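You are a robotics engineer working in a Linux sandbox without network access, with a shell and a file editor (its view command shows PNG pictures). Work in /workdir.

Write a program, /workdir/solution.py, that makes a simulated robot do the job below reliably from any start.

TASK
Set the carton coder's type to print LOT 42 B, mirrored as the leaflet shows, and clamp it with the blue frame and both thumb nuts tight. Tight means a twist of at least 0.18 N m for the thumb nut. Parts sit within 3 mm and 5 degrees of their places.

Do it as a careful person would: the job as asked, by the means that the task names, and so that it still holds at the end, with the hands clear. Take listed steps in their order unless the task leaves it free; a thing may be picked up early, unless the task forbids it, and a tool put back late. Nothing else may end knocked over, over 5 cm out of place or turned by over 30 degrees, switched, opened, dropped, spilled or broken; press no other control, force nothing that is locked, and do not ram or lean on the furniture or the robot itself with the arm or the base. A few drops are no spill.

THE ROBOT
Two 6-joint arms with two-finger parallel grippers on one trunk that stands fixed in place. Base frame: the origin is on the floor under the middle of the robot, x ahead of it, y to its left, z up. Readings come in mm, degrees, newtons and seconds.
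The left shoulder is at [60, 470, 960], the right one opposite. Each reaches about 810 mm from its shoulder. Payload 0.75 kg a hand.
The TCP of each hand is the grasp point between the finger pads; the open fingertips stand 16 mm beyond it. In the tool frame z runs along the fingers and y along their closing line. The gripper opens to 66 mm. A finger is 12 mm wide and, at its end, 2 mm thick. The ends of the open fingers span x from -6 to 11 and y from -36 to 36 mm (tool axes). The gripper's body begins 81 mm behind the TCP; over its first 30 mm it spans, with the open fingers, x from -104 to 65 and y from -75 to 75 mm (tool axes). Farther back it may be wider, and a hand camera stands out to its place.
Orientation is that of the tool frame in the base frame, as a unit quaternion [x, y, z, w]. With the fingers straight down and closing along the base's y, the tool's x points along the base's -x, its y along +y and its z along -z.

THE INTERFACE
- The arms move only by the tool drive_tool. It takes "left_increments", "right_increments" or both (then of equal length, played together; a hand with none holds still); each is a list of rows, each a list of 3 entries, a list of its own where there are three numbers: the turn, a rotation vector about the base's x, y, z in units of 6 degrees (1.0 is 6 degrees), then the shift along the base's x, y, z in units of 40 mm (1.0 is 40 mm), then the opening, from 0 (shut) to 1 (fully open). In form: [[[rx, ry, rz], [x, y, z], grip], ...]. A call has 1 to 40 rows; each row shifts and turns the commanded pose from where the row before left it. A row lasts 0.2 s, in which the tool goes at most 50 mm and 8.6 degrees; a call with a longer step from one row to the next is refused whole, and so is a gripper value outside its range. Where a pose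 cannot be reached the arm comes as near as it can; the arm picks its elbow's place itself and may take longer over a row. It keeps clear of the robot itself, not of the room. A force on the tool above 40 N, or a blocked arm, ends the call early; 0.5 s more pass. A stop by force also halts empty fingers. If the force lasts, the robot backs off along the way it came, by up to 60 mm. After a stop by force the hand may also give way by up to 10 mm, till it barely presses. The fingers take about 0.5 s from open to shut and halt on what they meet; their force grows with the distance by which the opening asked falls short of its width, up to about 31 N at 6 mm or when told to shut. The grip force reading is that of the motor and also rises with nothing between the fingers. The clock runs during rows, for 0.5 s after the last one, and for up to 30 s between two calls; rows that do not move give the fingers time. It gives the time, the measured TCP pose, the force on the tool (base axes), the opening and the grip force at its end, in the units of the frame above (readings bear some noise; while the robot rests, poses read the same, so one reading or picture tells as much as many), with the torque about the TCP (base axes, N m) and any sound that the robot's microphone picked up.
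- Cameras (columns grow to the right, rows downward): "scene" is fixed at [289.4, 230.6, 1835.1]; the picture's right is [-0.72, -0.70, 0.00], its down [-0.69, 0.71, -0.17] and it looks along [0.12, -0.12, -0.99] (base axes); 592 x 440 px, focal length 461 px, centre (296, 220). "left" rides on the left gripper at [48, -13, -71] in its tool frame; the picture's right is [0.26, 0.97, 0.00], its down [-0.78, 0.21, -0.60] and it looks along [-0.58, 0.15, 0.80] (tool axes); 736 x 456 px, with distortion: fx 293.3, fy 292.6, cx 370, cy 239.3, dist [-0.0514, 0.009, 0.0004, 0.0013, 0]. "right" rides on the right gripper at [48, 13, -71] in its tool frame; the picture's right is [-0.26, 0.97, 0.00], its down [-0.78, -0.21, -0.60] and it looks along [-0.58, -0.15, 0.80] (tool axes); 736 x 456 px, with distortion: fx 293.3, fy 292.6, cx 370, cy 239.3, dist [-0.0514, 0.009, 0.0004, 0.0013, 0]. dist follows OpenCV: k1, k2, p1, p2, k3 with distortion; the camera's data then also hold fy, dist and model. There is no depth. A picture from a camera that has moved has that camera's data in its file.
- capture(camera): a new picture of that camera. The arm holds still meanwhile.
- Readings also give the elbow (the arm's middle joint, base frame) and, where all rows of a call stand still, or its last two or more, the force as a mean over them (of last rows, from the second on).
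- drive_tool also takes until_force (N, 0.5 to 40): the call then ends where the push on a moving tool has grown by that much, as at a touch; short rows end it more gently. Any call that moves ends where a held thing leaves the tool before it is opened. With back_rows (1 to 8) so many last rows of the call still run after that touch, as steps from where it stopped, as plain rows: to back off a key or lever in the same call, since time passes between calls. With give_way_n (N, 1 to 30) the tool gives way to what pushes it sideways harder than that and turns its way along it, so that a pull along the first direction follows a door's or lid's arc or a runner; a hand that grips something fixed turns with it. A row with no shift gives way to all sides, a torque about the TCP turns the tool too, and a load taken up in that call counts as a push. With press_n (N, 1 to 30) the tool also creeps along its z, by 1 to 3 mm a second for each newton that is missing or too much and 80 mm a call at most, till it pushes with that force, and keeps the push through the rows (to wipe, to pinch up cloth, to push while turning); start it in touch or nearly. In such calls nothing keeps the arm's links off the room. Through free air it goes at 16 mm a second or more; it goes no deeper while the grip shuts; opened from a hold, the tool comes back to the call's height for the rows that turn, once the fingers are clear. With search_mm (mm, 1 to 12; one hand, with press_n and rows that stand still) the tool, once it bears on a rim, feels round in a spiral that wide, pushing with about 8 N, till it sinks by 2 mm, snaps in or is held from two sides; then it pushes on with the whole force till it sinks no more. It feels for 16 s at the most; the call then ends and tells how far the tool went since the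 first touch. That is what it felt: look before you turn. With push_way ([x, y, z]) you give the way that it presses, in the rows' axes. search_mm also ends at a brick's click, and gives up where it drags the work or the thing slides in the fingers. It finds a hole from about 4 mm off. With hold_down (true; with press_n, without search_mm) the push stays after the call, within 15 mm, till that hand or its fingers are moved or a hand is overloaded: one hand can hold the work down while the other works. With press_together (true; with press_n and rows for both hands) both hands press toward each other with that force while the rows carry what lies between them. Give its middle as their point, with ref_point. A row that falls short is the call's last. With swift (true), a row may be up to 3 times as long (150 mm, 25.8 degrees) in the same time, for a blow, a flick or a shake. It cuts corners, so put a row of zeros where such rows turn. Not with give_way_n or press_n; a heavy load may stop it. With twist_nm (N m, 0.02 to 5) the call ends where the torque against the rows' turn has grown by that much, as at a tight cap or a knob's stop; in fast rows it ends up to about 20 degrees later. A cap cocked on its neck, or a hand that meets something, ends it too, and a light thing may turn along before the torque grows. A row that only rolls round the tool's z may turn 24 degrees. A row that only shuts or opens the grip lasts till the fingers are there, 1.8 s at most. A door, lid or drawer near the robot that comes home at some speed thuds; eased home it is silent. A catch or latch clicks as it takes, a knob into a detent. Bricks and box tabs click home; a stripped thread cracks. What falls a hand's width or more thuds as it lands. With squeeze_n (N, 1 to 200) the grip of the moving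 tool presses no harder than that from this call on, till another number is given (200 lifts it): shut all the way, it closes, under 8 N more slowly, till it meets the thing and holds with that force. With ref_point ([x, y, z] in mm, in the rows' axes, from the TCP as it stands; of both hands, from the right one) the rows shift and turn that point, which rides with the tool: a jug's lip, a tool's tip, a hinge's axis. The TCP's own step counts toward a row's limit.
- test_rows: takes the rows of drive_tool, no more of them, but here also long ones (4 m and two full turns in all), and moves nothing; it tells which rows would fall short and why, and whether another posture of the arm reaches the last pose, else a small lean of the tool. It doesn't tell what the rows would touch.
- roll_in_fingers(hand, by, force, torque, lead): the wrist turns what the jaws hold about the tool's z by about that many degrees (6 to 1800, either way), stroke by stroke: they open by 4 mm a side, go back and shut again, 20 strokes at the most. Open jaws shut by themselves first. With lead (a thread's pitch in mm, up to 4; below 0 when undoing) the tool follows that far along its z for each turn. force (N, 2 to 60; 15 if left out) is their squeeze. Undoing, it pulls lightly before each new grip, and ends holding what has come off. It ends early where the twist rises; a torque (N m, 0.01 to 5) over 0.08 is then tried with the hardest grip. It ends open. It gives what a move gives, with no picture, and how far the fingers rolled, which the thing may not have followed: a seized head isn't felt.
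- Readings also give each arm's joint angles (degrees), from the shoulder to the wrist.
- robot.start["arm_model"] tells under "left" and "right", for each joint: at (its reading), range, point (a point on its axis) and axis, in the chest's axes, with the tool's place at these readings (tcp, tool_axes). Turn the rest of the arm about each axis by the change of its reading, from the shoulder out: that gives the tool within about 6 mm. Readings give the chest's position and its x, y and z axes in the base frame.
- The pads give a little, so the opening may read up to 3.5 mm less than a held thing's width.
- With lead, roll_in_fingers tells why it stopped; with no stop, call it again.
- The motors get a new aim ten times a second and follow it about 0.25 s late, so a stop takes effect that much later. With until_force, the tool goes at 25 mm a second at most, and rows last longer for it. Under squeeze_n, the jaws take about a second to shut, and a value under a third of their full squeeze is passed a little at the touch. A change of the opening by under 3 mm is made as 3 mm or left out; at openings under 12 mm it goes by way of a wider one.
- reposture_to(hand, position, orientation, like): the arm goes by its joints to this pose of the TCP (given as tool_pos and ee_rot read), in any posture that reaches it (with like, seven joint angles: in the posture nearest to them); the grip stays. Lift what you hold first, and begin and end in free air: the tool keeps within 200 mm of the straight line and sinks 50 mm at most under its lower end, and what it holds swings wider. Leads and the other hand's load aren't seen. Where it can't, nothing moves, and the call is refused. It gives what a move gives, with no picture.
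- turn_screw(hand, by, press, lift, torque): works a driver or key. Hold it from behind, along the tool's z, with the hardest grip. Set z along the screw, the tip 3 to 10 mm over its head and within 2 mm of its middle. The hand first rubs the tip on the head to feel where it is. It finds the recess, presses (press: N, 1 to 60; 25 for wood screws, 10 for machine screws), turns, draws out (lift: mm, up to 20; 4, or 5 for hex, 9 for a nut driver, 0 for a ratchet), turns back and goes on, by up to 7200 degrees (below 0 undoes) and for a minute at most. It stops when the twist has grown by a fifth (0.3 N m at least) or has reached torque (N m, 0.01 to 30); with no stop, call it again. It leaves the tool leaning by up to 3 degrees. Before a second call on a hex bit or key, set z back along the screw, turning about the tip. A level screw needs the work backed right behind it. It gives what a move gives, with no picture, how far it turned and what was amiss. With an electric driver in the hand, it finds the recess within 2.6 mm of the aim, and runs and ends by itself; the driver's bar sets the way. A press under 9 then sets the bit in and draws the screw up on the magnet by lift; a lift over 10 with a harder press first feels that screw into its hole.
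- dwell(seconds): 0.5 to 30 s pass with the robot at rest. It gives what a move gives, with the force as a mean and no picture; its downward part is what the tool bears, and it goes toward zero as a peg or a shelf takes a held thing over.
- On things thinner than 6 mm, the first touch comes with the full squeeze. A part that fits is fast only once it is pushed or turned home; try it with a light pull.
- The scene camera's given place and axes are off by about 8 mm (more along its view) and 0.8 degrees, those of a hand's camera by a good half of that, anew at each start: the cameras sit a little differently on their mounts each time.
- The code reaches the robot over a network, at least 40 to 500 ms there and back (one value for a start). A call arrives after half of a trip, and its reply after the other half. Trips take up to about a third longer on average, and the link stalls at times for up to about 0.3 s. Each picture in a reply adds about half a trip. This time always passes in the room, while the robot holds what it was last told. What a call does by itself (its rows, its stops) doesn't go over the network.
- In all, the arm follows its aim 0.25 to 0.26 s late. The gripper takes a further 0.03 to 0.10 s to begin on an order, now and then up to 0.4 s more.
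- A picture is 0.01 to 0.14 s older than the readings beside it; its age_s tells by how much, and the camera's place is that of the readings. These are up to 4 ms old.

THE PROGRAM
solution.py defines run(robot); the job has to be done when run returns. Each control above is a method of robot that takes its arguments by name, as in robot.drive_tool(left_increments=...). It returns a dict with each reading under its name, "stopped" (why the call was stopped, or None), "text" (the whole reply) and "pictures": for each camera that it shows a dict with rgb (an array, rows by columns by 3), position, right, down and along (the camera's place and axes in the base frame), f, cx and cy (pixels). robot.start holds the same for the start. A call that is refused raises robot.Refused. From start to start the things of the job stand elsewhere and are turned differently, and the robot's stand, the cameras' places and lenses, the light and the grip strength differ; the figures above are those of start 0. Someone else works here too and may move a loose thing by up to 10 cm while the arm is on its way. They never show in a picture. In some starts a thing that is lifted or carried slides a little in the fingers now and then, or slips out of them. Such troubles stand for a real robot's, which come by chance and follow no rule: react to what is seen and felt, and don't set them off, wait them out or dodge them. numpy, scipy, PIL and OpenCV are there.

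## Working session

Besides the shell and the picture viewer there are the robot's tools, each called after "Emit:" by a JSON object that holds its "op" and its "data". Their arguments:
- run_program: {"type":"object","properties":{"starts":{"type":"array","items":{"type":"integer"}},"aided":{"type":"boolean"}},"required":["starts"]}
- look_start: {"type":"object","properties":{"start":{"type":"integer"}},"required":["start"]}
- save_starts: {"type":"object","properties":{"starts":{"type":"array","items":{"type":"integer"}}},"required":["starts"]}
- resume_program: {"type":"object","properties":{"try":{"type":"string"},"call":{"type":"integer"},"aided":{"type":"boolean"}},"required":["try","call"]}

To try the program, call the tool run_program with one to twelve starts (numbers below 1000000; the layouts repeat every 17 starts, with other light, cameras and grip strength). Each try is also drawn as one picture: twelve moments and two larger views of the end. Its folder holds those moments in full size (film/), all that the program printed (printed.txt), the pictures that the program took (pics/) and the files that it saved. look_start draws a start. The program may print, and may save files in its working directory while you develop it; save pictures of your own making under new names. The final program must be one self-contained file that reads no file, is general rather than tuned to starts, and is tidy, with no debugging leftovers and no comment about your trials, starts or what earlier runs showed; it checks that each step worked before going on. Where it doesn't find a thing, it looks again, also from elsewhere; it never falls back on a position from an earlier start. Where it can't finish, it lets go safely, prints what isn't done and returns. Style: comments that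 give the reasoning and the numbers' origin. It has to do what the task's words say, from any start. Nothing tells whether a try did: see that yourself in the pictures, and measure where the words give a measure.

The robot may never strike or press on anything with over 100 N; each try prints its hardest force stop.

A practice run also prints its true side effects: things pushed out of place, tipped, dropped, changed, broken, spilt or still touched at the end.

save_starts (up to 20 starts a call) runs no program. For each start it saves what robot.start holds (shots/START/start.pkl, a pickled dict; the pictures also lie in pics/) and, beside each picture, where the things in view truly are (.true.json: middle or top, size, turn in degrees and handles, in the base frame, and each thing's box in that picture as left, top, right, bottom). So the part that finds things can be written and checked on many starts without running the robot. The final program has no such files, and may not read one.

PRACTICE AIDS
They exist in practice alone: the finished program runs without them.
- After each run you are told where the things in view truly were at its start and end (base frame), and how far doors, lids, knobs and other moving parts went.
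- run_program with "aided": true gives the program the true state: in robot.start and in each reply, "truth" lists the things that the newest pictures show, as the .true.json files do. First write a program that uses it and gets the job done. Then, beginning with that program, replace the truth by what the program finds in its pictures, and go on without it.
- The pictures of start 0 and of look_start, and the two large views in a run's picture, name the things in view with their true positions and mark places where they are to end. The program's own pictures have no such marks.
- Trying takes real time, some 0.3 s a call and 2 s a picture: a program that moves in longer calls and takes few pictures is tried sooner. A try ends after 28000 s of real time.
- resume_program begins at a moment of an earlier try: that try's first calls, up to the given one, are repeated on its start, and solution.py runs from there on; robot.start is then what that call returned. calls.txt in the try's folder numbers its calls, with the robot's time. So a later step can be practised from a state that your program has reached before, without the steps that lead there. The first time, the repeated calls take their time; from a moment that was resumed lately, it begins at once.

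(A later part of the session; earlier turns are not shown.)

View /workdir/tmp/a.png

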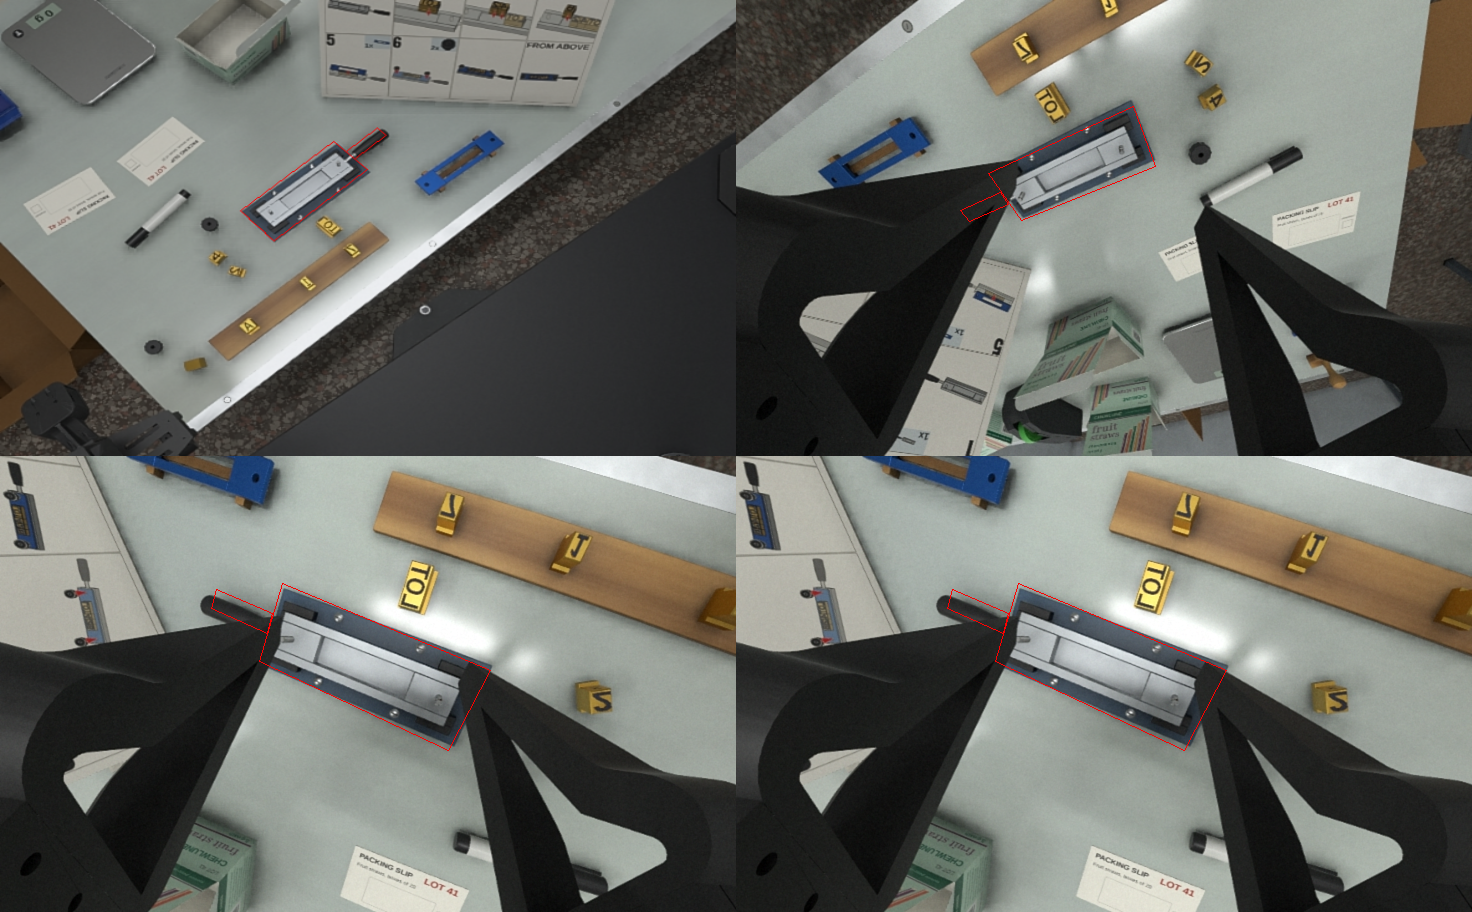

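```bash
cd /workdir && wc -l src/*.py && cat src/e_bench.py
```

```text
   134 src/a_geo.py
   220 src/b_vision.py
   371 src/c_parts.py
   334 src/d_arm.py
   487 src/e_bench.py
   295 src/f_hand.py
   401 src/g_job.py
  2242 total
# ---------------------------------------------------------------- the bench

# The holder's nest is screwed to the bench, so the bench is described in the holder's frame.
WORK_AREA = np.array([(-405, -216), (330, 290)])     # from the bench's left and front edges on
# Boxes that the hands keep out of.
FIXTURES = [
    (pose(), box(-2000, 2000, -2000, 2000, -500, 0)),         # the table
    (pose(), box(-102, 102, -40, 40, 0, 4)),                  # the nest's plate
    (pose(), box(-90, -58, -28, 28, 0, 15)),                  # its corner stops
    (pose(), box(58, 90, -28, 28, 0, 15)),
    (pose(), box(-83, 83, -21, 21, 0, RIM)),                  # the holder
    (pose(), box(83, 175, -11, 11, 0, 24)),                   # its handle
    (pose(STUD_X), box(-3, 3, -3, 3, 0, STUD_TOP)),
    (pose(-STUD_X), box(-3, 3, -3, 3, 0, STUD_TOP)),
    (pose(363, 50, rz=-45), box(-215, 215, -100, 100, 0, 110)),    # the leaflet, leaning back
    (pose(363, 50, rz=-45), box(-215, 215, -60, 100, 0, 270)),
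    (pose(), box(-150, 260, 200, 600, 0, 190)),               # the cartons at the back
    (pose(-205, 114, rz=8), box(-72, 72, -9, 9, 0, 18)),      # the marker pen
]
TRUNK = obstacle(pose(), box(-300, 185, -700, 700, 0, 825))     # in the base frame
SURE = 0.7                   # a part that agrees this well with its pictures needs no second look
FAR = 430.0                  # from this far, the smallest block is still 8 pixels wide
NOMINAL_TABLE = 750.0        # only for the first look; the calibration gives the true height


def spot_holder(picture):
    """The best match for the holder (score, pose) in a picture laid flat on the table.

    It is a bright bar on a dark blue plate, with a black handle at one end.  The score is a
    correlation of brightness and blueness: over 0.4 for the holder, under that for clutter.
    """
    cell = 3.0
    x, y = np.meshgrid(np.arange(60, 900, cell), np.arange(-950, 950, cell))
    floor = np.dstack([x, y, np.full(x.shape, NOMINAL_TABLE + 10)])
    rgb = sample(picture.rgb, picture.project(floor)).astype(np.float32) + 10
    flat = np.dstack([np.log(rgb[..., 0]), np.log(rgb[..., 2] / rgb[..., 0]).clip(-0.2, 0.7)])
    seen = picture.sees(floor)
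    flat[~seen] = np.median(flat[seen], axis=0) if seen.any() else 0
    found = []
    for yaw in range(0, 360, 6):
        model = np.zeros((127, 127, 2), np.float32)
        for at, half_x, half_y, shade in [(0, 102, 40, (-1, 0.5)), (0, 83, 21, (0.1, 0)),
                                          (138, 35, 10, (-1.3, 0))]:
            corners = apply(pose(rz=yaw) @ pose(at), rectangle(half_x, half_y, 0))[:, :2]
            cv2.fillConvexPoly(model, np.int32(corners / cell + 63.5), shade)
        near = cv2.dilate(np.float32(model[..., 0] != 0), np.ones((9, 9)))
        model = (model - model[near > 0].mean(0)) * near[..., None]
        total = sum(cv2.filter2D(flat[..., k], -1, model[..., k]) for k in range(2))
        variance = (cv2.filter2D((flat ** 2).sum(2), -1, near)
                    - (cv2.filter2D(flat, -1, near) ** 2).sum(2) / near.sum())
        score = total / norm(model) / np.sqrt(variance.clip(0) + 0.02 * near.sum())
        _, best, _, (column, row) = cv2.minMaxLoc(score)
        found.append((best, pose(x[row, column], y[row, column], NOMINAL_TABLE, rz=yaw)))
    return max(found, key=lambda candidate: candidate[0])


def fit_holder(picture, guess, slack):
    """The holder's pose in one picture, from a guess that may be `slack` pixels off."""
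    red = cv2.GaussianBlur(picture.channel("red"), (0, 0), 1.8)
    slope = np.dstack([cv2.Sobel(red, -1, 1, 0), cv2.Sobel(red, -1, 0, 1)]) / 8
    slope *= (picture.clear / (norm(slope, axis=2) + 5))[..., None]
    shifts = np.mgrid[-slack:slack + 1:2, -slack:slack + 1:2].reshape(2, -1).T
    eye, middle = picture.camera[:3, 3], picture.project(guess[:3, 3])
    starts = []
    for yaw in (-6, -4, -2, 0, 2, 4, 6):
        m, scores = guess @ pose(rz=yaw), 0
        for edges in holder_edges(apply(inv(m), eye)):
            pixels, normals = in_picture(picture, m, edges)
            scores = scores + (sample(slope, pixels + shifts[:, None]) * normals).sum((1, 2))
        swing = turn_onto(*picture.rays([middle, middle + shifts[scores.argmax()]]))
        starts.append((scores.max(), pose(*eye) @ swing @ pose(*-eye) @ m))
    start = max(starts, key=lambda s: s[0])[1]
    # The long sides say nothing about the place along them, so try some.
    return max((fit(holder_edges, start @ pose(along), [picture], (10, 10, 15, 3, 3, 3),
                    (8, 5, 3, 2)) for along in (-8, 0, 8)), key=lambda f: f.share)


class Bench:
    """Both arms, what they know of the bench, and how they move and look about over it."""

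    def __init__(self, robot):
        self.robot = robot
        self.arms = [Arm(robot, "left"), Arm(robot, "right")]
        self.workers = []            # the arms that reach the holder and are calibrated
        self.holder = None
        self.room = None             # over the work area: the distance to anything but bare table
        self.parts = []              # loose parts, the spare type too
        self.fitted = []             # parts that are in their places
        self.sightings = []          # (picture, holder pose in the camera frame, weights)

    @property
    def table(self):
        return self.holder[2, 3]

    def under(self, part):
        return np.r_[part.middle[:2], self.table]

    def obstacles(self, without=()):
        parts = [part for part in self.parts + self.fitted if part not in without]
        return ([obstacle(self.holder @ m, corners) for m, corners in FIXTURES] + [TRUNK]
                + [obstacle(part.pose, solid) for part in parts for solid in part.kind.solids])

    # ---- moving about

    @staticmethod
    def parking_pose(arm):
        """High in front of the arm's own shoulder, out of the other arm's way."""
        return shifted(DOWN, SHOULDER[arm.side] + (190, 0, 90))

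    def park(self, arm):
        if not arm.parked:
            self.swing(arm, self.parking_pose(arm))
            arm.parked = True

    def swing(self, arm, target):
        """Go by the joints to a pose in free air, on the lowest arch that clears everything.

        A part that slips out of the fingers bounces the farther the deeper it falls, and the
        bench's edge is near.  So a loaded hand also dips wherever there is room to spare.
        """
        strays = obstacle(raised(self.holder, 18), FIXTURES[0][1])   # a part may have been moved
        obstacles = self.obstacles(without=[arm.held]) + [strays]
        load = apply(arm.hold, arm.held.kind.corners) if arm.held else ()
        opening = max(arm.opening, arm.grip * FULL_OPENING)
        ends = np.array([arm.tool, target])
        least_bend = np.minimum(inverse(arm.side, ends)[:, 2], 30)
        arches = []
        for level in ends[:, 2, 3].min() + np.arange(0, 330, 10):
            tops = np.array([raised(end, max(level - end[2, 3], 0)) for end in ends])
            if arches and (inverse(arm.side, tops)[:, 2] < least_bend).any():
                break                # any higher would stretch the elbow
            across = forward(arm.side, np.linspace(*inverse(arm.side, tops), 60))
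            spare = clearance(across, opening, obstacles, load) - 20     # twice what the arm sags
            arches.append((spare.min() - level / 100, across, spare))
            if spare.min() > 0:
                break
        _, across, spare = max(arches, key=lambda arch: arch[0])
        if arm.held:
            across[:, 2, 3] -= spare.clip(0)
        way = np.vstack([between(arm.tool, across[0]), across, between(across[-1], target)])
        arm.follow(inverse(arm.side, way), 0.7 if arm.held else 1.0)

    def travel(self, arm, target):
        for other in self.arms:
            if other is not arm:
                self.park(other)
        self.swing(arm, target)

    def viewpoints(self, arm, point, ranges):
        """Tool poses within reach, in free air, whose camera looks down on a point."""
        turns = np.array([pose(rz=azimuth) @ DOWN @ pose(ry=tilt) @ pose(rx=roll)
                          for azimuth in range(0, 360, 20) for tilt in (-20, 0, 20, 40)
                          for roll in (-22, 0, 22)])
        tools = []
        for length in ranges:
            for rise in (0.1, 0.4):      # between the fingertips, or in the free half above them
                ahead = apply(arm.mount, unit(np.array([0, -rise, 1])) * length)
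                tools.append(shifted(turns, point - turns[:, :3, :3] @ ahead))
        tools = np.vstack(tools)
        steep = unit((tools @ arm.mount)[:, :3, 3] - point)[:, 2] > 0.7
        tools = tools[steep & (strain(arm, tools) < 0.5)]
        return tools[clearance(tools, FULL_OPENING, self.obstacles()) > 28]

    def best_view(self, point, ranges, merit, arms=None):
        """Take the view of a point with the most `merit(arm, tools)`, less a toll on travel."""
        choices = []
        for arm in arms or self.workers:
            tools = self.viewpoints(arm, point, ranges)
            if len(tools):
                way = abs(inverse(arm.side, tools) - arm.joints).max(1)
                worth = merit(arm, tools) - way / 900 - 0.1 * arm.parked
                choices.append((worth.max(), arm, tools[worth.argmax()]))
        if not choices:
            return None
        _, arm, tool = max(choices, key=lambda choice: choice[0])
        arm.grip = 1.0
        try:
            self.travel(arm, tool)
        except Trouble as trouble:       # a picture from where the hand got to is still of use
            print(trouble)
        return arm.look()

    # ---- finding the holder and calibrating on it

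    def wide_pictures(self):
        """The scene camera's picture; then, should that not do, a sweep with each hand."""
        yield Picture(self.robot.capture(camera="scene")["pictures"]["scene"])
        for swing in (55, 25, -5, -35):
            for arm in self.arms:
                q = inverse(arm.side, shifted(self.parking_pose(arm), (120, 0, 20)))
                q[0] = swing if arm.side == "right" else -swing
                arm.command(forward(arm.side, q))
                picture = arm.look()
                self.start_parked(arm)
                yield picture

    def start_parked(self, arm):
        arm.command(self.parking_pose(arm))
        arm.parked = True

    def find_holder(self):
        for arm in self.arms:
            self.start_parked(arm)
        for picture in self.wide_pictures():
            score, guess = spot_holder(picture)
            arms = sorted(self.arms, key=lambda arm: norm(SHOULDER[arm.side] - guess[:3, 3]))
            if score > 0.35 and self.confirm_holder(arms[0], guess):
                self.workers = [arm for arm in arms if self.calibrate(arm)]
                if self.workers:
                    return
            self.start_parked(arms[0])
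        raise Trouble("the type holder is not to be seen")

    def confirm_holder(self, arm, guess):
        """Check a guess by hand camera, from above the tallest thing on the bench (265 mm).

        Short of reach, the hand leans outward, so that its fingers still hide nothing.
        """
        way = guess[:3, 3] - SHOULDER[arm.side]
        far = norm(way[:2]) - 110
        out = np.clip(far, 200, 490)
        arm.command(pose(*SHOULDER[arm.side], rz=heading(way)) @ pose(out, 0, 100) @ DOWN
                    @ pose(ry=np.clip((out - far) / 5, -25, 0)))
        arm.parked = False
        score, self.holder = spot_holder(arm.look())
        off = six(inv(guess) @ self.holder)
        return score > 0.45 or score > 0.35 and norm(off[:3]) < 60 and abs(off[5]) < 20

    def calibrate(self, arm):
        """Look at the holder from very different postures and work out the arm's errors.

        Each good view gives six numbers; seven of them pin the 16 unknowns down well.
        """
        def merit(_, tools):
            change = inverse(arm.side, tools)[:, None] - np.array(postures or [arm.joints])
            novelty = norm(change / (40, 30, 50, 50, 50, 170), axis=2).min(1)    # their usual spans
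            if arm.window is None:           # the fingers need bright table behind them
                downward = -tools[:, 2, 2] - (tools @ arm.mount)[:, 2, 2]
                return downward + 0.1 * len(postures) * novelty
            border = apply(self.holder, loop(rectangle(110, 45, 5), "", 30).points)
            return novelty + 6 * arm.would_see(tools, border).mean(1).clip(0, 0.85)

        postures, good = [], 0
        while good < 7 and len(postures) < 5 + good:
            # Until the arm's errors are roughly known, it keeps its distance.
            ranges = [180, 250] if good else [280]
            picture = self.best_view(self.holder[:3, 3], ranges, merit, [arm])
            if picture is None:
                break
            postures.append(arm.joints)
            if arm.window is None:
                if not arm.measure_mount():
                    continue
                picture = arm.look()
            found = fit_holder(picture, self.holder, 44 if good < 2 else 20)
            note("holder", arm.side, found.share, found.count, six(inv(self.holder) @ found.pose), arm.joints.round())
            if found.share > 0.7 and found.count > 70:
                self.add_sighting(picture, found)
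                good += 1
        return good >= 4

    def add_sighting(self, picture, found):
        """Refit the joint offsets, camera mounts and holder pose to all views of the holder."""
        # Edges are good to 0.3 pixel; the arm repeats to about 0.25 mm and 0.1 degree.
        doubt = (inv(found.information / 0.3 ** 2 + 1e-4 * np.eye(6))
                 + np.diag([0.25] * 3 + [0.1] * 3) ** 2)
        self.sightings.append((picture, inv(picture.camera) @ found.pose,
                               np.linalg.cholesky(inv(doubt)).T))
        arms = [arm for arm in self.arms if any(p.arm is arm for p, _, _ in self.sightings)]
        start = self.holder
        # The heavy joints read within a degree and the wrist within three; the fingers have
        # already given the mount to about half a millimetre.
        likely = np.array([0.7, 0.7, 0.7, 2.5, 2.5, 2.5, 0.4, 0.4, 0.4, 0.25, 0.25, 0.25])

        def misfit(x):
            self.holder = start @ pose(*x[:3], rz=x[3])
            errors = []
            for arm, own in zip(arms, x[4:].reshape(-1, 12)):
                arm.offsets, arm.mount = own[:6], pose(*own[6:]) @ arm.finger_mount
                readings, seen, weights = map(np.array, zip(*(
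                    (p.reading, m, w) for p, m, w in self.sightings if p.arm is arm)))
                cameras = forward(arm.side, readings + arm.offsets) @ arm.mount
                off = inv(self.holder) @ cameras @ seen
                turns = Rotation.from_matrix(off[:, :3, :3]).as_rotvec()
                off = np.c_[off[:, :3, 3], np.degrees(turns)]
                errors += [np.einsum("nij,nj->ni", weights, off).ravel(), own / likely]
            return np.concatenate(errors)

        first = np.concatenate([np.zeros(4)] + [np.r_[arm.offsets, np.zeros(6)] for arm in arms])
        misfit(least_squares(misfit, first, loss="soft_l1", f_scale=2, max_nfev=30).x)
        for p, _, _ in self.sightings:
            p.camera = forward(p.arm.side, p.reading + p.arm.offsets) @ p.arm.mount

    # ---- finding the loose parts

    def work_area(self, cell, z):
        """A grid of base-frame points over the free part of the bench."""
        x, y = np.meshgrid(*(np.arange(low, high, cell) for low, high in WORK_AREA.T))
        return apply(self.holder, np.dstack([x, y, np.full(x.shape, z)]))

    @staticmethod
    def overlooks(eyes, points, within):
        """Whether points are near enough to a camera, and within 50 degrees of its plumb line."""
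        way = eyes - points
        return (norm(way, axis=-1) < within) & (unit(way)[..., 2] > 0.64)

    def overview(self, points, pictures):
        """Add pictures until each of the points shows in two of them."""
        for _ in range(10):
            need = 2 - sum((p.sees(points) & self.overlooks(p.camera[:3, 3], points, FAR)
                            for p in pictures), np.zeros(len(points)))
            wanted = points[need > 0]
            if len(wanted) <= 0.02 * len(points):
                break

            def coverage(arm, tools):
                eyes = (tools @ arm.mount)[:, None, :3, 3]
                share = (arm.would_see(tools, wanted) & self.overlooks(eyes, wanted, FAR)).mean(1)
                for p in pictures:           # a second look is worth most from somewhere else
                    share *= (norm(eyes[:, 0] - p.camera[:3, 3], axis=1) / 90).clip(0, 1)
                return share

            crowd = norm(wanted[:, None] - wanted, axis=2) < 170
            middle = wanted[crowd[crowd.sum(1).argmax()]].mean(0)
            picture = self.best_view(middle, [270], coverage)
            if picture is None:              # out of every camera's reach
                points = points[norm(points - middle, axis=1) > 120]
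            else:
                pictures.append(picture)

    def colour_map(self, pictures, stuff, z):
        """How much of a colour the pictures agree on at height z, on a 2 mm grid."""
        grid = self.work_area(2, z)
        total, views = np.zeros((2,) + grid.shape[:2])
        for p in pictures:
            weight = p.sees(grid) & self.overlooks(p.camera[:3, 3], grid, FAR)
            total += weight * sample(p.channel(stuff), p.project(grid))
            views += weight
        return grid, total / np.maximum(views, 1)

    def spots(self, pictures, stuff, ground):
        """Places where a part of this colour seems to be, the clearest first.

        They lie on the table if `ground` is 0, else at that height on the holder.  Brass
        mirrors what it stands on, so even a faint spot of it is worth a look.
        """
        height, least = (21, 0.14) if stuff == "brass" else (17, 0.33)
        grid, colour = self.colour_map(pictures, stuff, ground + height)
        blob = cv2.GaussianBlur(colour, (0, 0), 2.5)
        if stuff == "paint":         # the frame's top is 1000 cells; on its rest it lies 12 mm up
            _, labels = cv2.connectedComponents(np.uint8(blob > 0.25))
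            amounts = np.bincount(labels.ravel(), colour.ravel())
            return [grid[labels == k].mean(0) - (0, 0, height - 12) for k in np.argsort(-amounts)
                    if k and amounts[k] > 300]
        if stuff == "dark":          # only round spots, unlike the bench's edge and the nest
            wide = cv2.GaussianBlur(colour, (0, 0), 4, borderType=cv2.BORDER_REPLICATE)
            xx, yy, xy = (cv2.Sobel(wide, -1, *order) / 4 for order in ((2, 0), (0, 2), (1, 1)))
            blob = 45 * (-(xx + yy) / 2 - np.hypot((xx - yy) / 2, xy))     # 1 for a nut on its own
        peaks = (blob == cv2.dilate(blob, np.ones((9, 9)))) & (blob > least)
        peaks[[0, -1]] = peaks[:, [0, -1]] = False
        if ground:
            peaks &= (abs(apply(inv(self.holder), grid)[..., :2]) < (95, 33)).all(2)
        elif stuff == "dark":
            peaks &= distance(grid, [obstacle(self.holder @ m, c) for m, c in FIXTURES[2:]]) > 3
        return list(grid[peaks][np.argsort(-blob[peaks])[:11]] - (0, 0, height))

    def close_ups(self, spot, size, pictures):
        """Two near pictures of a spot from different sides, taking new ones where needed."""
        around = spot + np.r_[circle(size, 0, count=8), circle(size, FACE_Z, count=8)]
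        within = 215 + size
        chosen = []

        def apart(eyes):                 # by 22 degrees, which gives the depth to a millimetre
            return np.all([unit(eyes - spot) @ unit(p.camera[:3, 3] - spot) < 0.93
                           for p in chosen], axis=0)

        def merit(arm, tools):
            eyes = (tools @ arm.mount)[:, :3, 3]
            return (2 * arm.would_see(tools, around).mean(1) + apart(eyes)
                    + unit(eyes - spot)[:, 2].clip(0, 0.9) - norm(eyes - spot, axis=1) / 400)

        for p in sorted(pictures, key=lambda p: norm(p.camera[:3, 3] - spot)):
            eye = p.camera[:3, 3]
            if (len(chosen) < 2 and self.overlooks(eye, spot, within) and apart(eye)
                    and p.sees(around).mean() > 0.85):
                chosen.append(p)
        while len(chosen) < 2:
            picture = self.best_view(spot, [within - 60, within - 10], merit)
            if picture is None:
                break
            chosen.append(picture)
            pictures.append(picture)
        return chosen

    def examine(self, kinds, spot, pictures, known):
        """The part at a spot and the views that show it, or None where no camera gets near."""
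        results = []
        for _ in range(2):
            views = self.close_ups(spot, kinds[0].size, pictures)
            if not views:
                break
            part = recognise(kinds, spot, views, known)
            part.pose = raised(part.pose, max(0, self.table - lowest(part.kind, part.pose)))
            note("spot", spot.round(), part.kind.name, part.score, part.middle, round(lean(part.pose)))
            note("VIEWS", spot, views, kinds[0].stuff, self.holder)
            results.append((part, views))
            if part.score > SURE or part.score < 0.4 and part.kind is NUT:
                break
            # It may have been moved between the pictures, so take two new ones.
            spot, pictures = np.r_[part.middle[:2], spot[2]] if part.score > 0.4 else spot, []
        return max(results, key=lambda result: result[0].score, default=(None, None))

    def sits(self, part, pictures):
        """Whether views from two sides show a part at its pose, and a block the right way round.

        The limits are the task's 3 mm and 5 degrees, and 1.5 mm for the error of the views.
        Each view may be off by that much, so the marks are matched in each by itself.
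        """
        def match(m):
            m = fit(part.kind.marks, m, views, (3, 3, 3, 2, 2, 4), (8, 4, 2)).pose
            fits = [fit(part.kind.marks, m, [view], (1, 1, 1, 0.1, 0.1, 0.1), (5, 3, 2))
                    for view in views]
            return m, np.mean([f.share for f in fits])

        views = self.close_ups(part.pose[:3, 3], part.kind.size - 6, pictures)
        if not views:
            return False
        (found, share), (_, share_reversed) = match(part.pose), match(part.pose @ pose(rz=180))
        off = inv(part.pose) @ found
        for view in views: note("PIC", "check%d" % views.index(view), view, part.middle, 40 + 50 * (part.kind is FRAME), [(part.kind.marks, found)])
        note("inspect", part.kind.name, share, six(off), share_reversed)
        least = 0.5 if part.kind is NUT else 0.72    # knurls are rough; a wrong letter gets 0.66
        return (share > max(least, share_reversed - 0.12)
                and norm(off[:3, 3]) < 4.5 and lean(off) < 5)

    def find(self, kinds, spots, pictures, known):
        """The parts of these kinds that lie at the spots, other than the known ones."""
        known, seen, found = [part for part in known if part.kind in kinds], {}, []
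        for spot in spots:
            others = known + list(seen)
            if not missing(kinds, known + [part for part in seen if part.score > SURE]):
                break
            if not any(part.covers(np.r_[spot[:2], part.middle[2]]) for part in others):
                part, views = self.examine(missing(kinds, self.fitted), spot, pictures, others)
                # Much else is black, but a doubtful block still counts as an obstacle.
                if part and part.score > (0.6 if part.kind is NUT else 0.35):
                    seen[part] = views
        # There is one block of each kind, so a lying one is what the standing ones leave over,
        # and more likely one that has been handled than a spare.
        for part in sorted(seen, key=lambda part: -part.score - 0.25 * upright(part.pose)):
            left = missing(kinds, known + found)
            if not upright(part.pose):
                left = [kind for kind in left if kind in ORDER] or left
            if part.kind in left:
                found.append(part)
            elif left:
                found.append(recognise(left, self.under(part), seen[part], known + found))
        return found

    def survey(self, around=None, pictures=(), depth=np.inf):
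        """Find the loose parts afresh: on the whole bench, or within 135 mm of a point.

        That takes in a part that someone has moved by 100 mm.  The cameras go no farther
        than needed to see `depth` mm behind the holder.
        """
        def inside(point):
            return around is None or norm((point - around)[:2]) < 135

        pictures = list(pictures)
        points = self.work_area(35, 15).reshape(-1, 3)
        points = points[(distance(points + (0, 0, 40), self.obstacles()) > 0)
                        & (apply(inv(self.holder), points)[:, 1] < depth)]
        self.overview(points[list(map(inside, points))], pictures)
        parts = [part for part in self.parts if not inside(part.middle)]
        for kinds in [FRAME], list(BLOCKS.values()), [NUT]:
            spots = [spot for ground in (0, THREAD_END)
                     for spot in self.spots(pictures, kinds[0].stuff, ground) if inside(spot)]
            parts += self.find(kinds, spots, pictures, self.fitted + parts)
        # A block is hard to make out on the wood or in the row, so it may still be where it was.
        for part in self.parts:
            if missing([part.kind], self.fitted + parts) and part.kind is not NUT:
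                parts += [part] if part.kind not in ORDER or self.sits(part, pictures) else []
        self.parts = parts
        note("parts", *["%s %.2f %d," % (p.kind.name, p.score, lean(p.pose)) for p in self.parts])
        if around is None:
            bare = np.uint8(self.colour_map(pictures, "bare", 4)[1] > 0.6)
            self.room = 2 * cv2.distanceTransform(np.pad(bare, 1), cv2.DIST_L2, 5)[1:-1, 1:-1]
```

```bash
cd /workdir && cat src/b_vision.py && cat tmp/h1.py
```

```text
# ---------------------------------------------------------------- pictures and edge fitting

class Picture:
    """A picture with its lens, the camera's pose and a mask of what the fingers hide."""

    def __init__(self, data):
        self.rgb = np.asarray(data["rgb"])
        self.size = np.array(self.rgb.shape[1::-1])
        self.focal = np.array([data["f"], data.get("fy", data["f"])], float)
        self.centre = np.array([data["cx"], data["cy"]], float)
        self.dist = np.array(data.get("dist", np.zeros(5)), float)
        u, _, v = np.linalg.svd(np.array([data["right"], data["down"], data["along"]]).T)
        self.camera = pose(*data["position"])
        self.camera[:3, :3] = u @ v
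        self.clear = np.ones(self.rgb.shape[:2], np.uint8)
        cv2.rectangle(self.clear, (0, 0), tuple(map(int, self.size - 1)), 0, 6)
        self.channels = {}

    def channel(self, name):
        """One number a pixel, high where the picture has the named quality."""
        if name not in self.channels:
            r, g, b = cv2.split(cv2.GaussianBlur(self.rgb.astype(np.float32), (0, 0), 0.7))
            self.channels[name] = CHANNELS[name](r, g, b).astype(np.float32)
        return self.channels[name]

    def project(self, points):
        """Pixels of base-frame points; what is behind the camera lands far outside."""
        p = (np.asarray(points, float) - self.camera[:3, 3]) @ self.camera[:3, :3]
        depth = np.maximum(p[..., 2], 0.4 * norm(p[..., :2], axis=-1) + 1e-6)
        x, y = p[..., 0] / depth, p[..., 1] / depth
        k1, k2, p1, p2, k3 = self.dist
        r = x * x + y * y
        gain = 1 + r * (k1 + r * (k2 + r * k3))
        return self.centre + self.focal * np.stack(
            [x * gain + 2 * p1 * x * y + p2 * (r + 2 * x * x),
             y * gain + 2 * p2 * x * y + p1 * (r + 2 * y * y)], -1)

    def rays(self, pixels):
        """Base-frame directions in which these pixels look."""
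        lens = np.diag([*self.focal, 1])
        lens[:2, 2] = self.centre
        flat = cv2.undistortPoints(np.array(pixels, float).reshape(-1, 1, 2), lens, self.dist)
        return unit(np.c_[flat[:, 0], np.ones(len(flat))]) @ self.camera[:3, :3].T

    def on_level(self, pixels, z):
        """Where the pixels' rays meet the level plane at height z."""
        d = self.rays(pixels)
        return self.camera[:3, 3] + d * (z - self.camera[2, 3]) / np.minimum(d[:, 2:], -1e-3)

    def sees(self, points):
        return sample(self.clear, self.project(points), cv2.INTER_NEAREST) > 0

    def hide(self, points, margin=2):
        """Mask the convex solid with these corners."""
        hull = cv2.convexHull(self.project(points).round().astype(np.int32))
        cv2.fillConvexPoly(self.clear, hull, 0)
        cv2.polylines(self.clear, [hull], True, 0, 2 * margin)


def dark_share(r, g, b):
    """1 for black plastic, 0 for the table, which is most of a picture's brighter half."""
    level = np.maximum(np.maximum(r, g), b)
    return np.clip((0.68 - level / np.percentile(level[::4, ::4], 80)) / 0.25, 0, 1)


# The first four are linear in the colours, so that blur does not move their edges.
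# The others run from 0 to 1 and say what a pixel is made of, whatever the light.
CHANNELS = {
    "red": lambda r, g, b: r,
    "black": lambda r, g, b: -np.maximum(np.maximum(r, g), b),
    "yellow": lambda r, g, b: (r + g) / 2 - b,
    "blue": lambda r, g, b: b - r,
    "brass": lambda r, g, b: (np.clip(((g - b) / (g + 15) - 0.16) / 0.25, 0, 1)
                              * np.clip(((g - b) / (abs(r - b) + 1) - 0.53) / 0.1, 0, 1)),
    "paint": lambda r, g, b: np.clip(((b - r) / (b + 15) - 0.4) / 0.15, 0, 1),
    "dark": lambda r, g, b: (dark_share(r, g, b)
                             * np.clip((0.3 - abs(r - b) / (g + 40)) / 0.1, 0, 1)),
    "bare": lambda r, g, b: (1 - dark_share(r, g, b)) * (abs(r - b) < 0.25 * g),
}


def sample(image, pixels, how=cv2.INTER_LINEAR):
    """The image's values at these pixels, 0 outside it."""
    pixels = np.asarray(pixels, np.float32)
    if not pixels.size:
        return np.zeros(pixels.shape[:-1], image.dtype)
    grid = pixels.reshape(len(pixels) if pixels.ndim > 1 else 1, -1, 2)
    return cv2.remap(image, grid, None, how).reshape(pixels.shape[:-1] + image.shape[2:])


# Points on a part's edges with the edges' directions.  Seen from the camera, the named
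# channel is higher to the left of an edge: inside an outline that runs anticlockwise.
# The real edge may stray from the model by `rough` mm.
Edges = namedtuple("Edges", "points ways channel rough", defaults=[0.4])
# A fitted pose, the share of its visible edge points that were found where it puts them,
# their number, and the information matrix of its six numbers (in the part's own axes).
Fit = namedtuple("Fit", "pose share count information")


def edges_between(starts, ends, channel, step):
    starts, ends = np.asarray(starts, float), np.asarray(ends, float)
    counts = np.maximum(1, norm(ends - starts, axis=1) // step).astype(int)
    which = np.repeat(np.arange(len(counts)), counts)
    part = (np.arange(len(which)) - (np.cumsum(counts) - counts)[which] + 0.5) / counts[which]
    span = (ends - starts)[which]
    return Edges(starts[which] + span * part[:, None], unit(span), channel)


def loop(corners, channel, step):
    return edges_between(corners, np.roll(corners, -1, 0), channel, step)


def only(edges, keep):
    return edges._replace(points=edges.points[keep], ways=edges.ways[keep])


def reverse(edges):
    return edges._replace(ways=-edges.ways)


def faces_eye(edges, eye):
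    """Whether the upright wall below each point of a level, anticlockwise rim is in view."""
    return np.cross(edges.ways, eye - edges.points)[:, 2] < 0


def with_walls(edges, eye, drop):
    """The outline of a low raised shape: its foot where a wall shows, else its rim."""
    return edges._replace(points=edges.points - np.outer(faces_eye(edges, eye), (0, 0, drop)))


def skyline(solid, eye):
    """The corners of a convex solid that make its outline, anticlockwise as the eye sees it."""
    local = (solid - eye) @ turn_onto((0, 0, 1), solid.mean(0) - eye + 1e-3)[:3, :3]
    flat = (local[:, :2] / np.maximum(local[:, 2:], 1)).astype(np.float32)
    return solid[cv2.convexHull(flat, clockwise=True, returnPoints=False)[:, 0]]


def in_line_with(corners, eye, points):
    """Whether the points are seen within the outline with these corners."""
    inward = unit(np.cross(np.roll(corners, -1, 0) - eye, corners - eye))
    return ((points - eye) @ inward.T > -0.15).all(1)


def outline(solids, eye, channel, step):
    """The common outline of several convex solids."""
    lines = [skyline(solid, eye) for solid in solids]
    found = []
    for line in lines:
        edges = loop(line, channel, step)
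        for other in lines:
            if other is not line:
                outside = edges.points + 0.5 * unit(np.cross(edges.ways, eye - edges.points))
                edges = only(edges, ~in_line_with(other, eye, outside))
        found.append(edges)
    return found


def moved(model, m):
    """The same model of edges in a frame in which the part has pose m."""
    return lambda eye: [edges._replace(points=apply(m, edges.points), ways=edges.ways @ m[:3, :3].T)
                        for edges in model(apply(inv(m), eye))]


def in_picture(picture, m, edges):
    """Pixels of a part's edge points and the normals there, toward the higher side."""
    pixels = picture.project(apply(m, edges.points))
    along = unit(picture.project(apply(m, edges.points + 0.1 * edges.ways)) - pixels)
    return pixels, along[:, ::-1] * (1, -1)


def find_edges(picture, m, edges, reach):
    """Look up to `reach` pixels to both sides of each visible edge point for the real edge.

    Returns the points, the pixels found, the normals, and whether there was any contrast.
    """
    edges = only(edges, picture.sees(apply(m, edges.points)))
    pixels, normals = in_picture(picture, m, edges)
    steps = np.arange(-reach - 1, reach + 1.01, 0.5)
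    line = pixels[:, None] + normals[:, None] * steps[:, None]
    aside = normals[:, None, ::-1] * (-1, 1)
    profile = sum(sample(picture.channel(edges.channel), line + k * aside) for k in (-1, 0, 1)) / 3
    visible = sample(picture.clear, line[:, 1:-1], cv2.INTER_NEAREST)
    slope = (profile[:, 2:] - profile[:, :-2]) * visible
    steps = steps[1:-1]
    best = np.argmax((slope * np.exp(-0.5 * (steps / reach) ** 2))[:, 1:-1], 1) + 1
    before, peak, after = (slope[np.arange(len(best)), best + k] for k in (-1, 0, 1))
    fine = np.clip(0.5 * (before - after) / np.minimum(before - 2 * peak + after, -1e-6), -1, 1)
    found = pixels + normals * (steps[best] + 0.5 * fine)[:, None]
    return edges.points, found, normals, peak > 4        # grain makes slopes of 1 to 2


def fit(model, guess, pictures, spread, reaches, start=None):
    """Move a part until its edges lie on those in the pictures.

    `model(eye)` gives the part's edges as seen from a place in its own frame.  `spread` is
    how far (3 mm and 3 degree values, own axes) the part is likely to be from the guess.
    The search begins at the guess unless another start is given, and takes one round for
    each of the `reaches` (pixels).  Each round is four Gauss-Newton steps.
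    """
    m = guess if start is None else start
    prior = np.diag(1 / np.square(np.asarray(spread, float)))
    for reach in reaches:
        marks = [(picture, edges.rough, *find_edges(picture, m, edges, reach))
                 for picture in pictures for edges in model(apply(inv(m), picture.camera[:3, 3]))]
        for _ in range(4):
            rows = []
            for picture, rough, points, found, normals, seen in marks:
                pixels = picture.project(apply(m, points + 0.1 * np.eye(4, 3)[:, None]))
                pull = ((pixels[:3] - pixels[3]) * normals).sum(2).T / 0.1       # pixels a mm
                rows.append((((found - pixels[3]) * normals).sum(1), seen,
                             np.c_[pull, np.radians(np.cross(points, pull))],
                             np.maximum(1, rough * norm(pull, axis=1))))
            misses, contrast, slopes, allowed = map(np.concatenate, zip(*rows))
            stray = misses / np.maximum(reach / 4, allowed / 2)      # another edge counts little
            weights = contrast / (1 + stray ** 2)
            information = slopes.T * weights @ slopes
            m = m @ pose(*np.linalg.solve(
                information + prior, slopes.T * weights @ misses - prior @ six(inv(guess) @ m)))
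    good = contrast & (abs(misses) < allowed)
    return Fit(m, good.sum() / max(len(good), 1), int(good.sum()), information)
import sys;sys.path.insert(0,'dev')
from lib import *
import hook,glob
np.set_printoptions(suppress=True,precision=2,linewidth=200)
d=sorted(glob.glob('runs/*'+sys.argv[1]))[-1];I=[]
for i,(n,k,r) in enumerate(hook.load(d)):
    if n=='capture':
        p=Picture(r['pictures'][k['camera']]);s,m=spot_holder(p);print(i,k,s,six(m))
        im=p.rgb[...,::-1].copy()
        for at,hx,hy in((0,102,40),(138,35,10)): cv2.polylines(im,[np.int32(p.project(apply(m@pose(at),rectangle(hx,hy,10))))],True,(0,0,255),1)
        I.append(cv2.resize(im,(736,456)))
    if len(I)==4:break
cv2.imwrite('tmp/a.png',np.vstack([np.hstack(I[:2]),np.hstack(I[2:])]))
```

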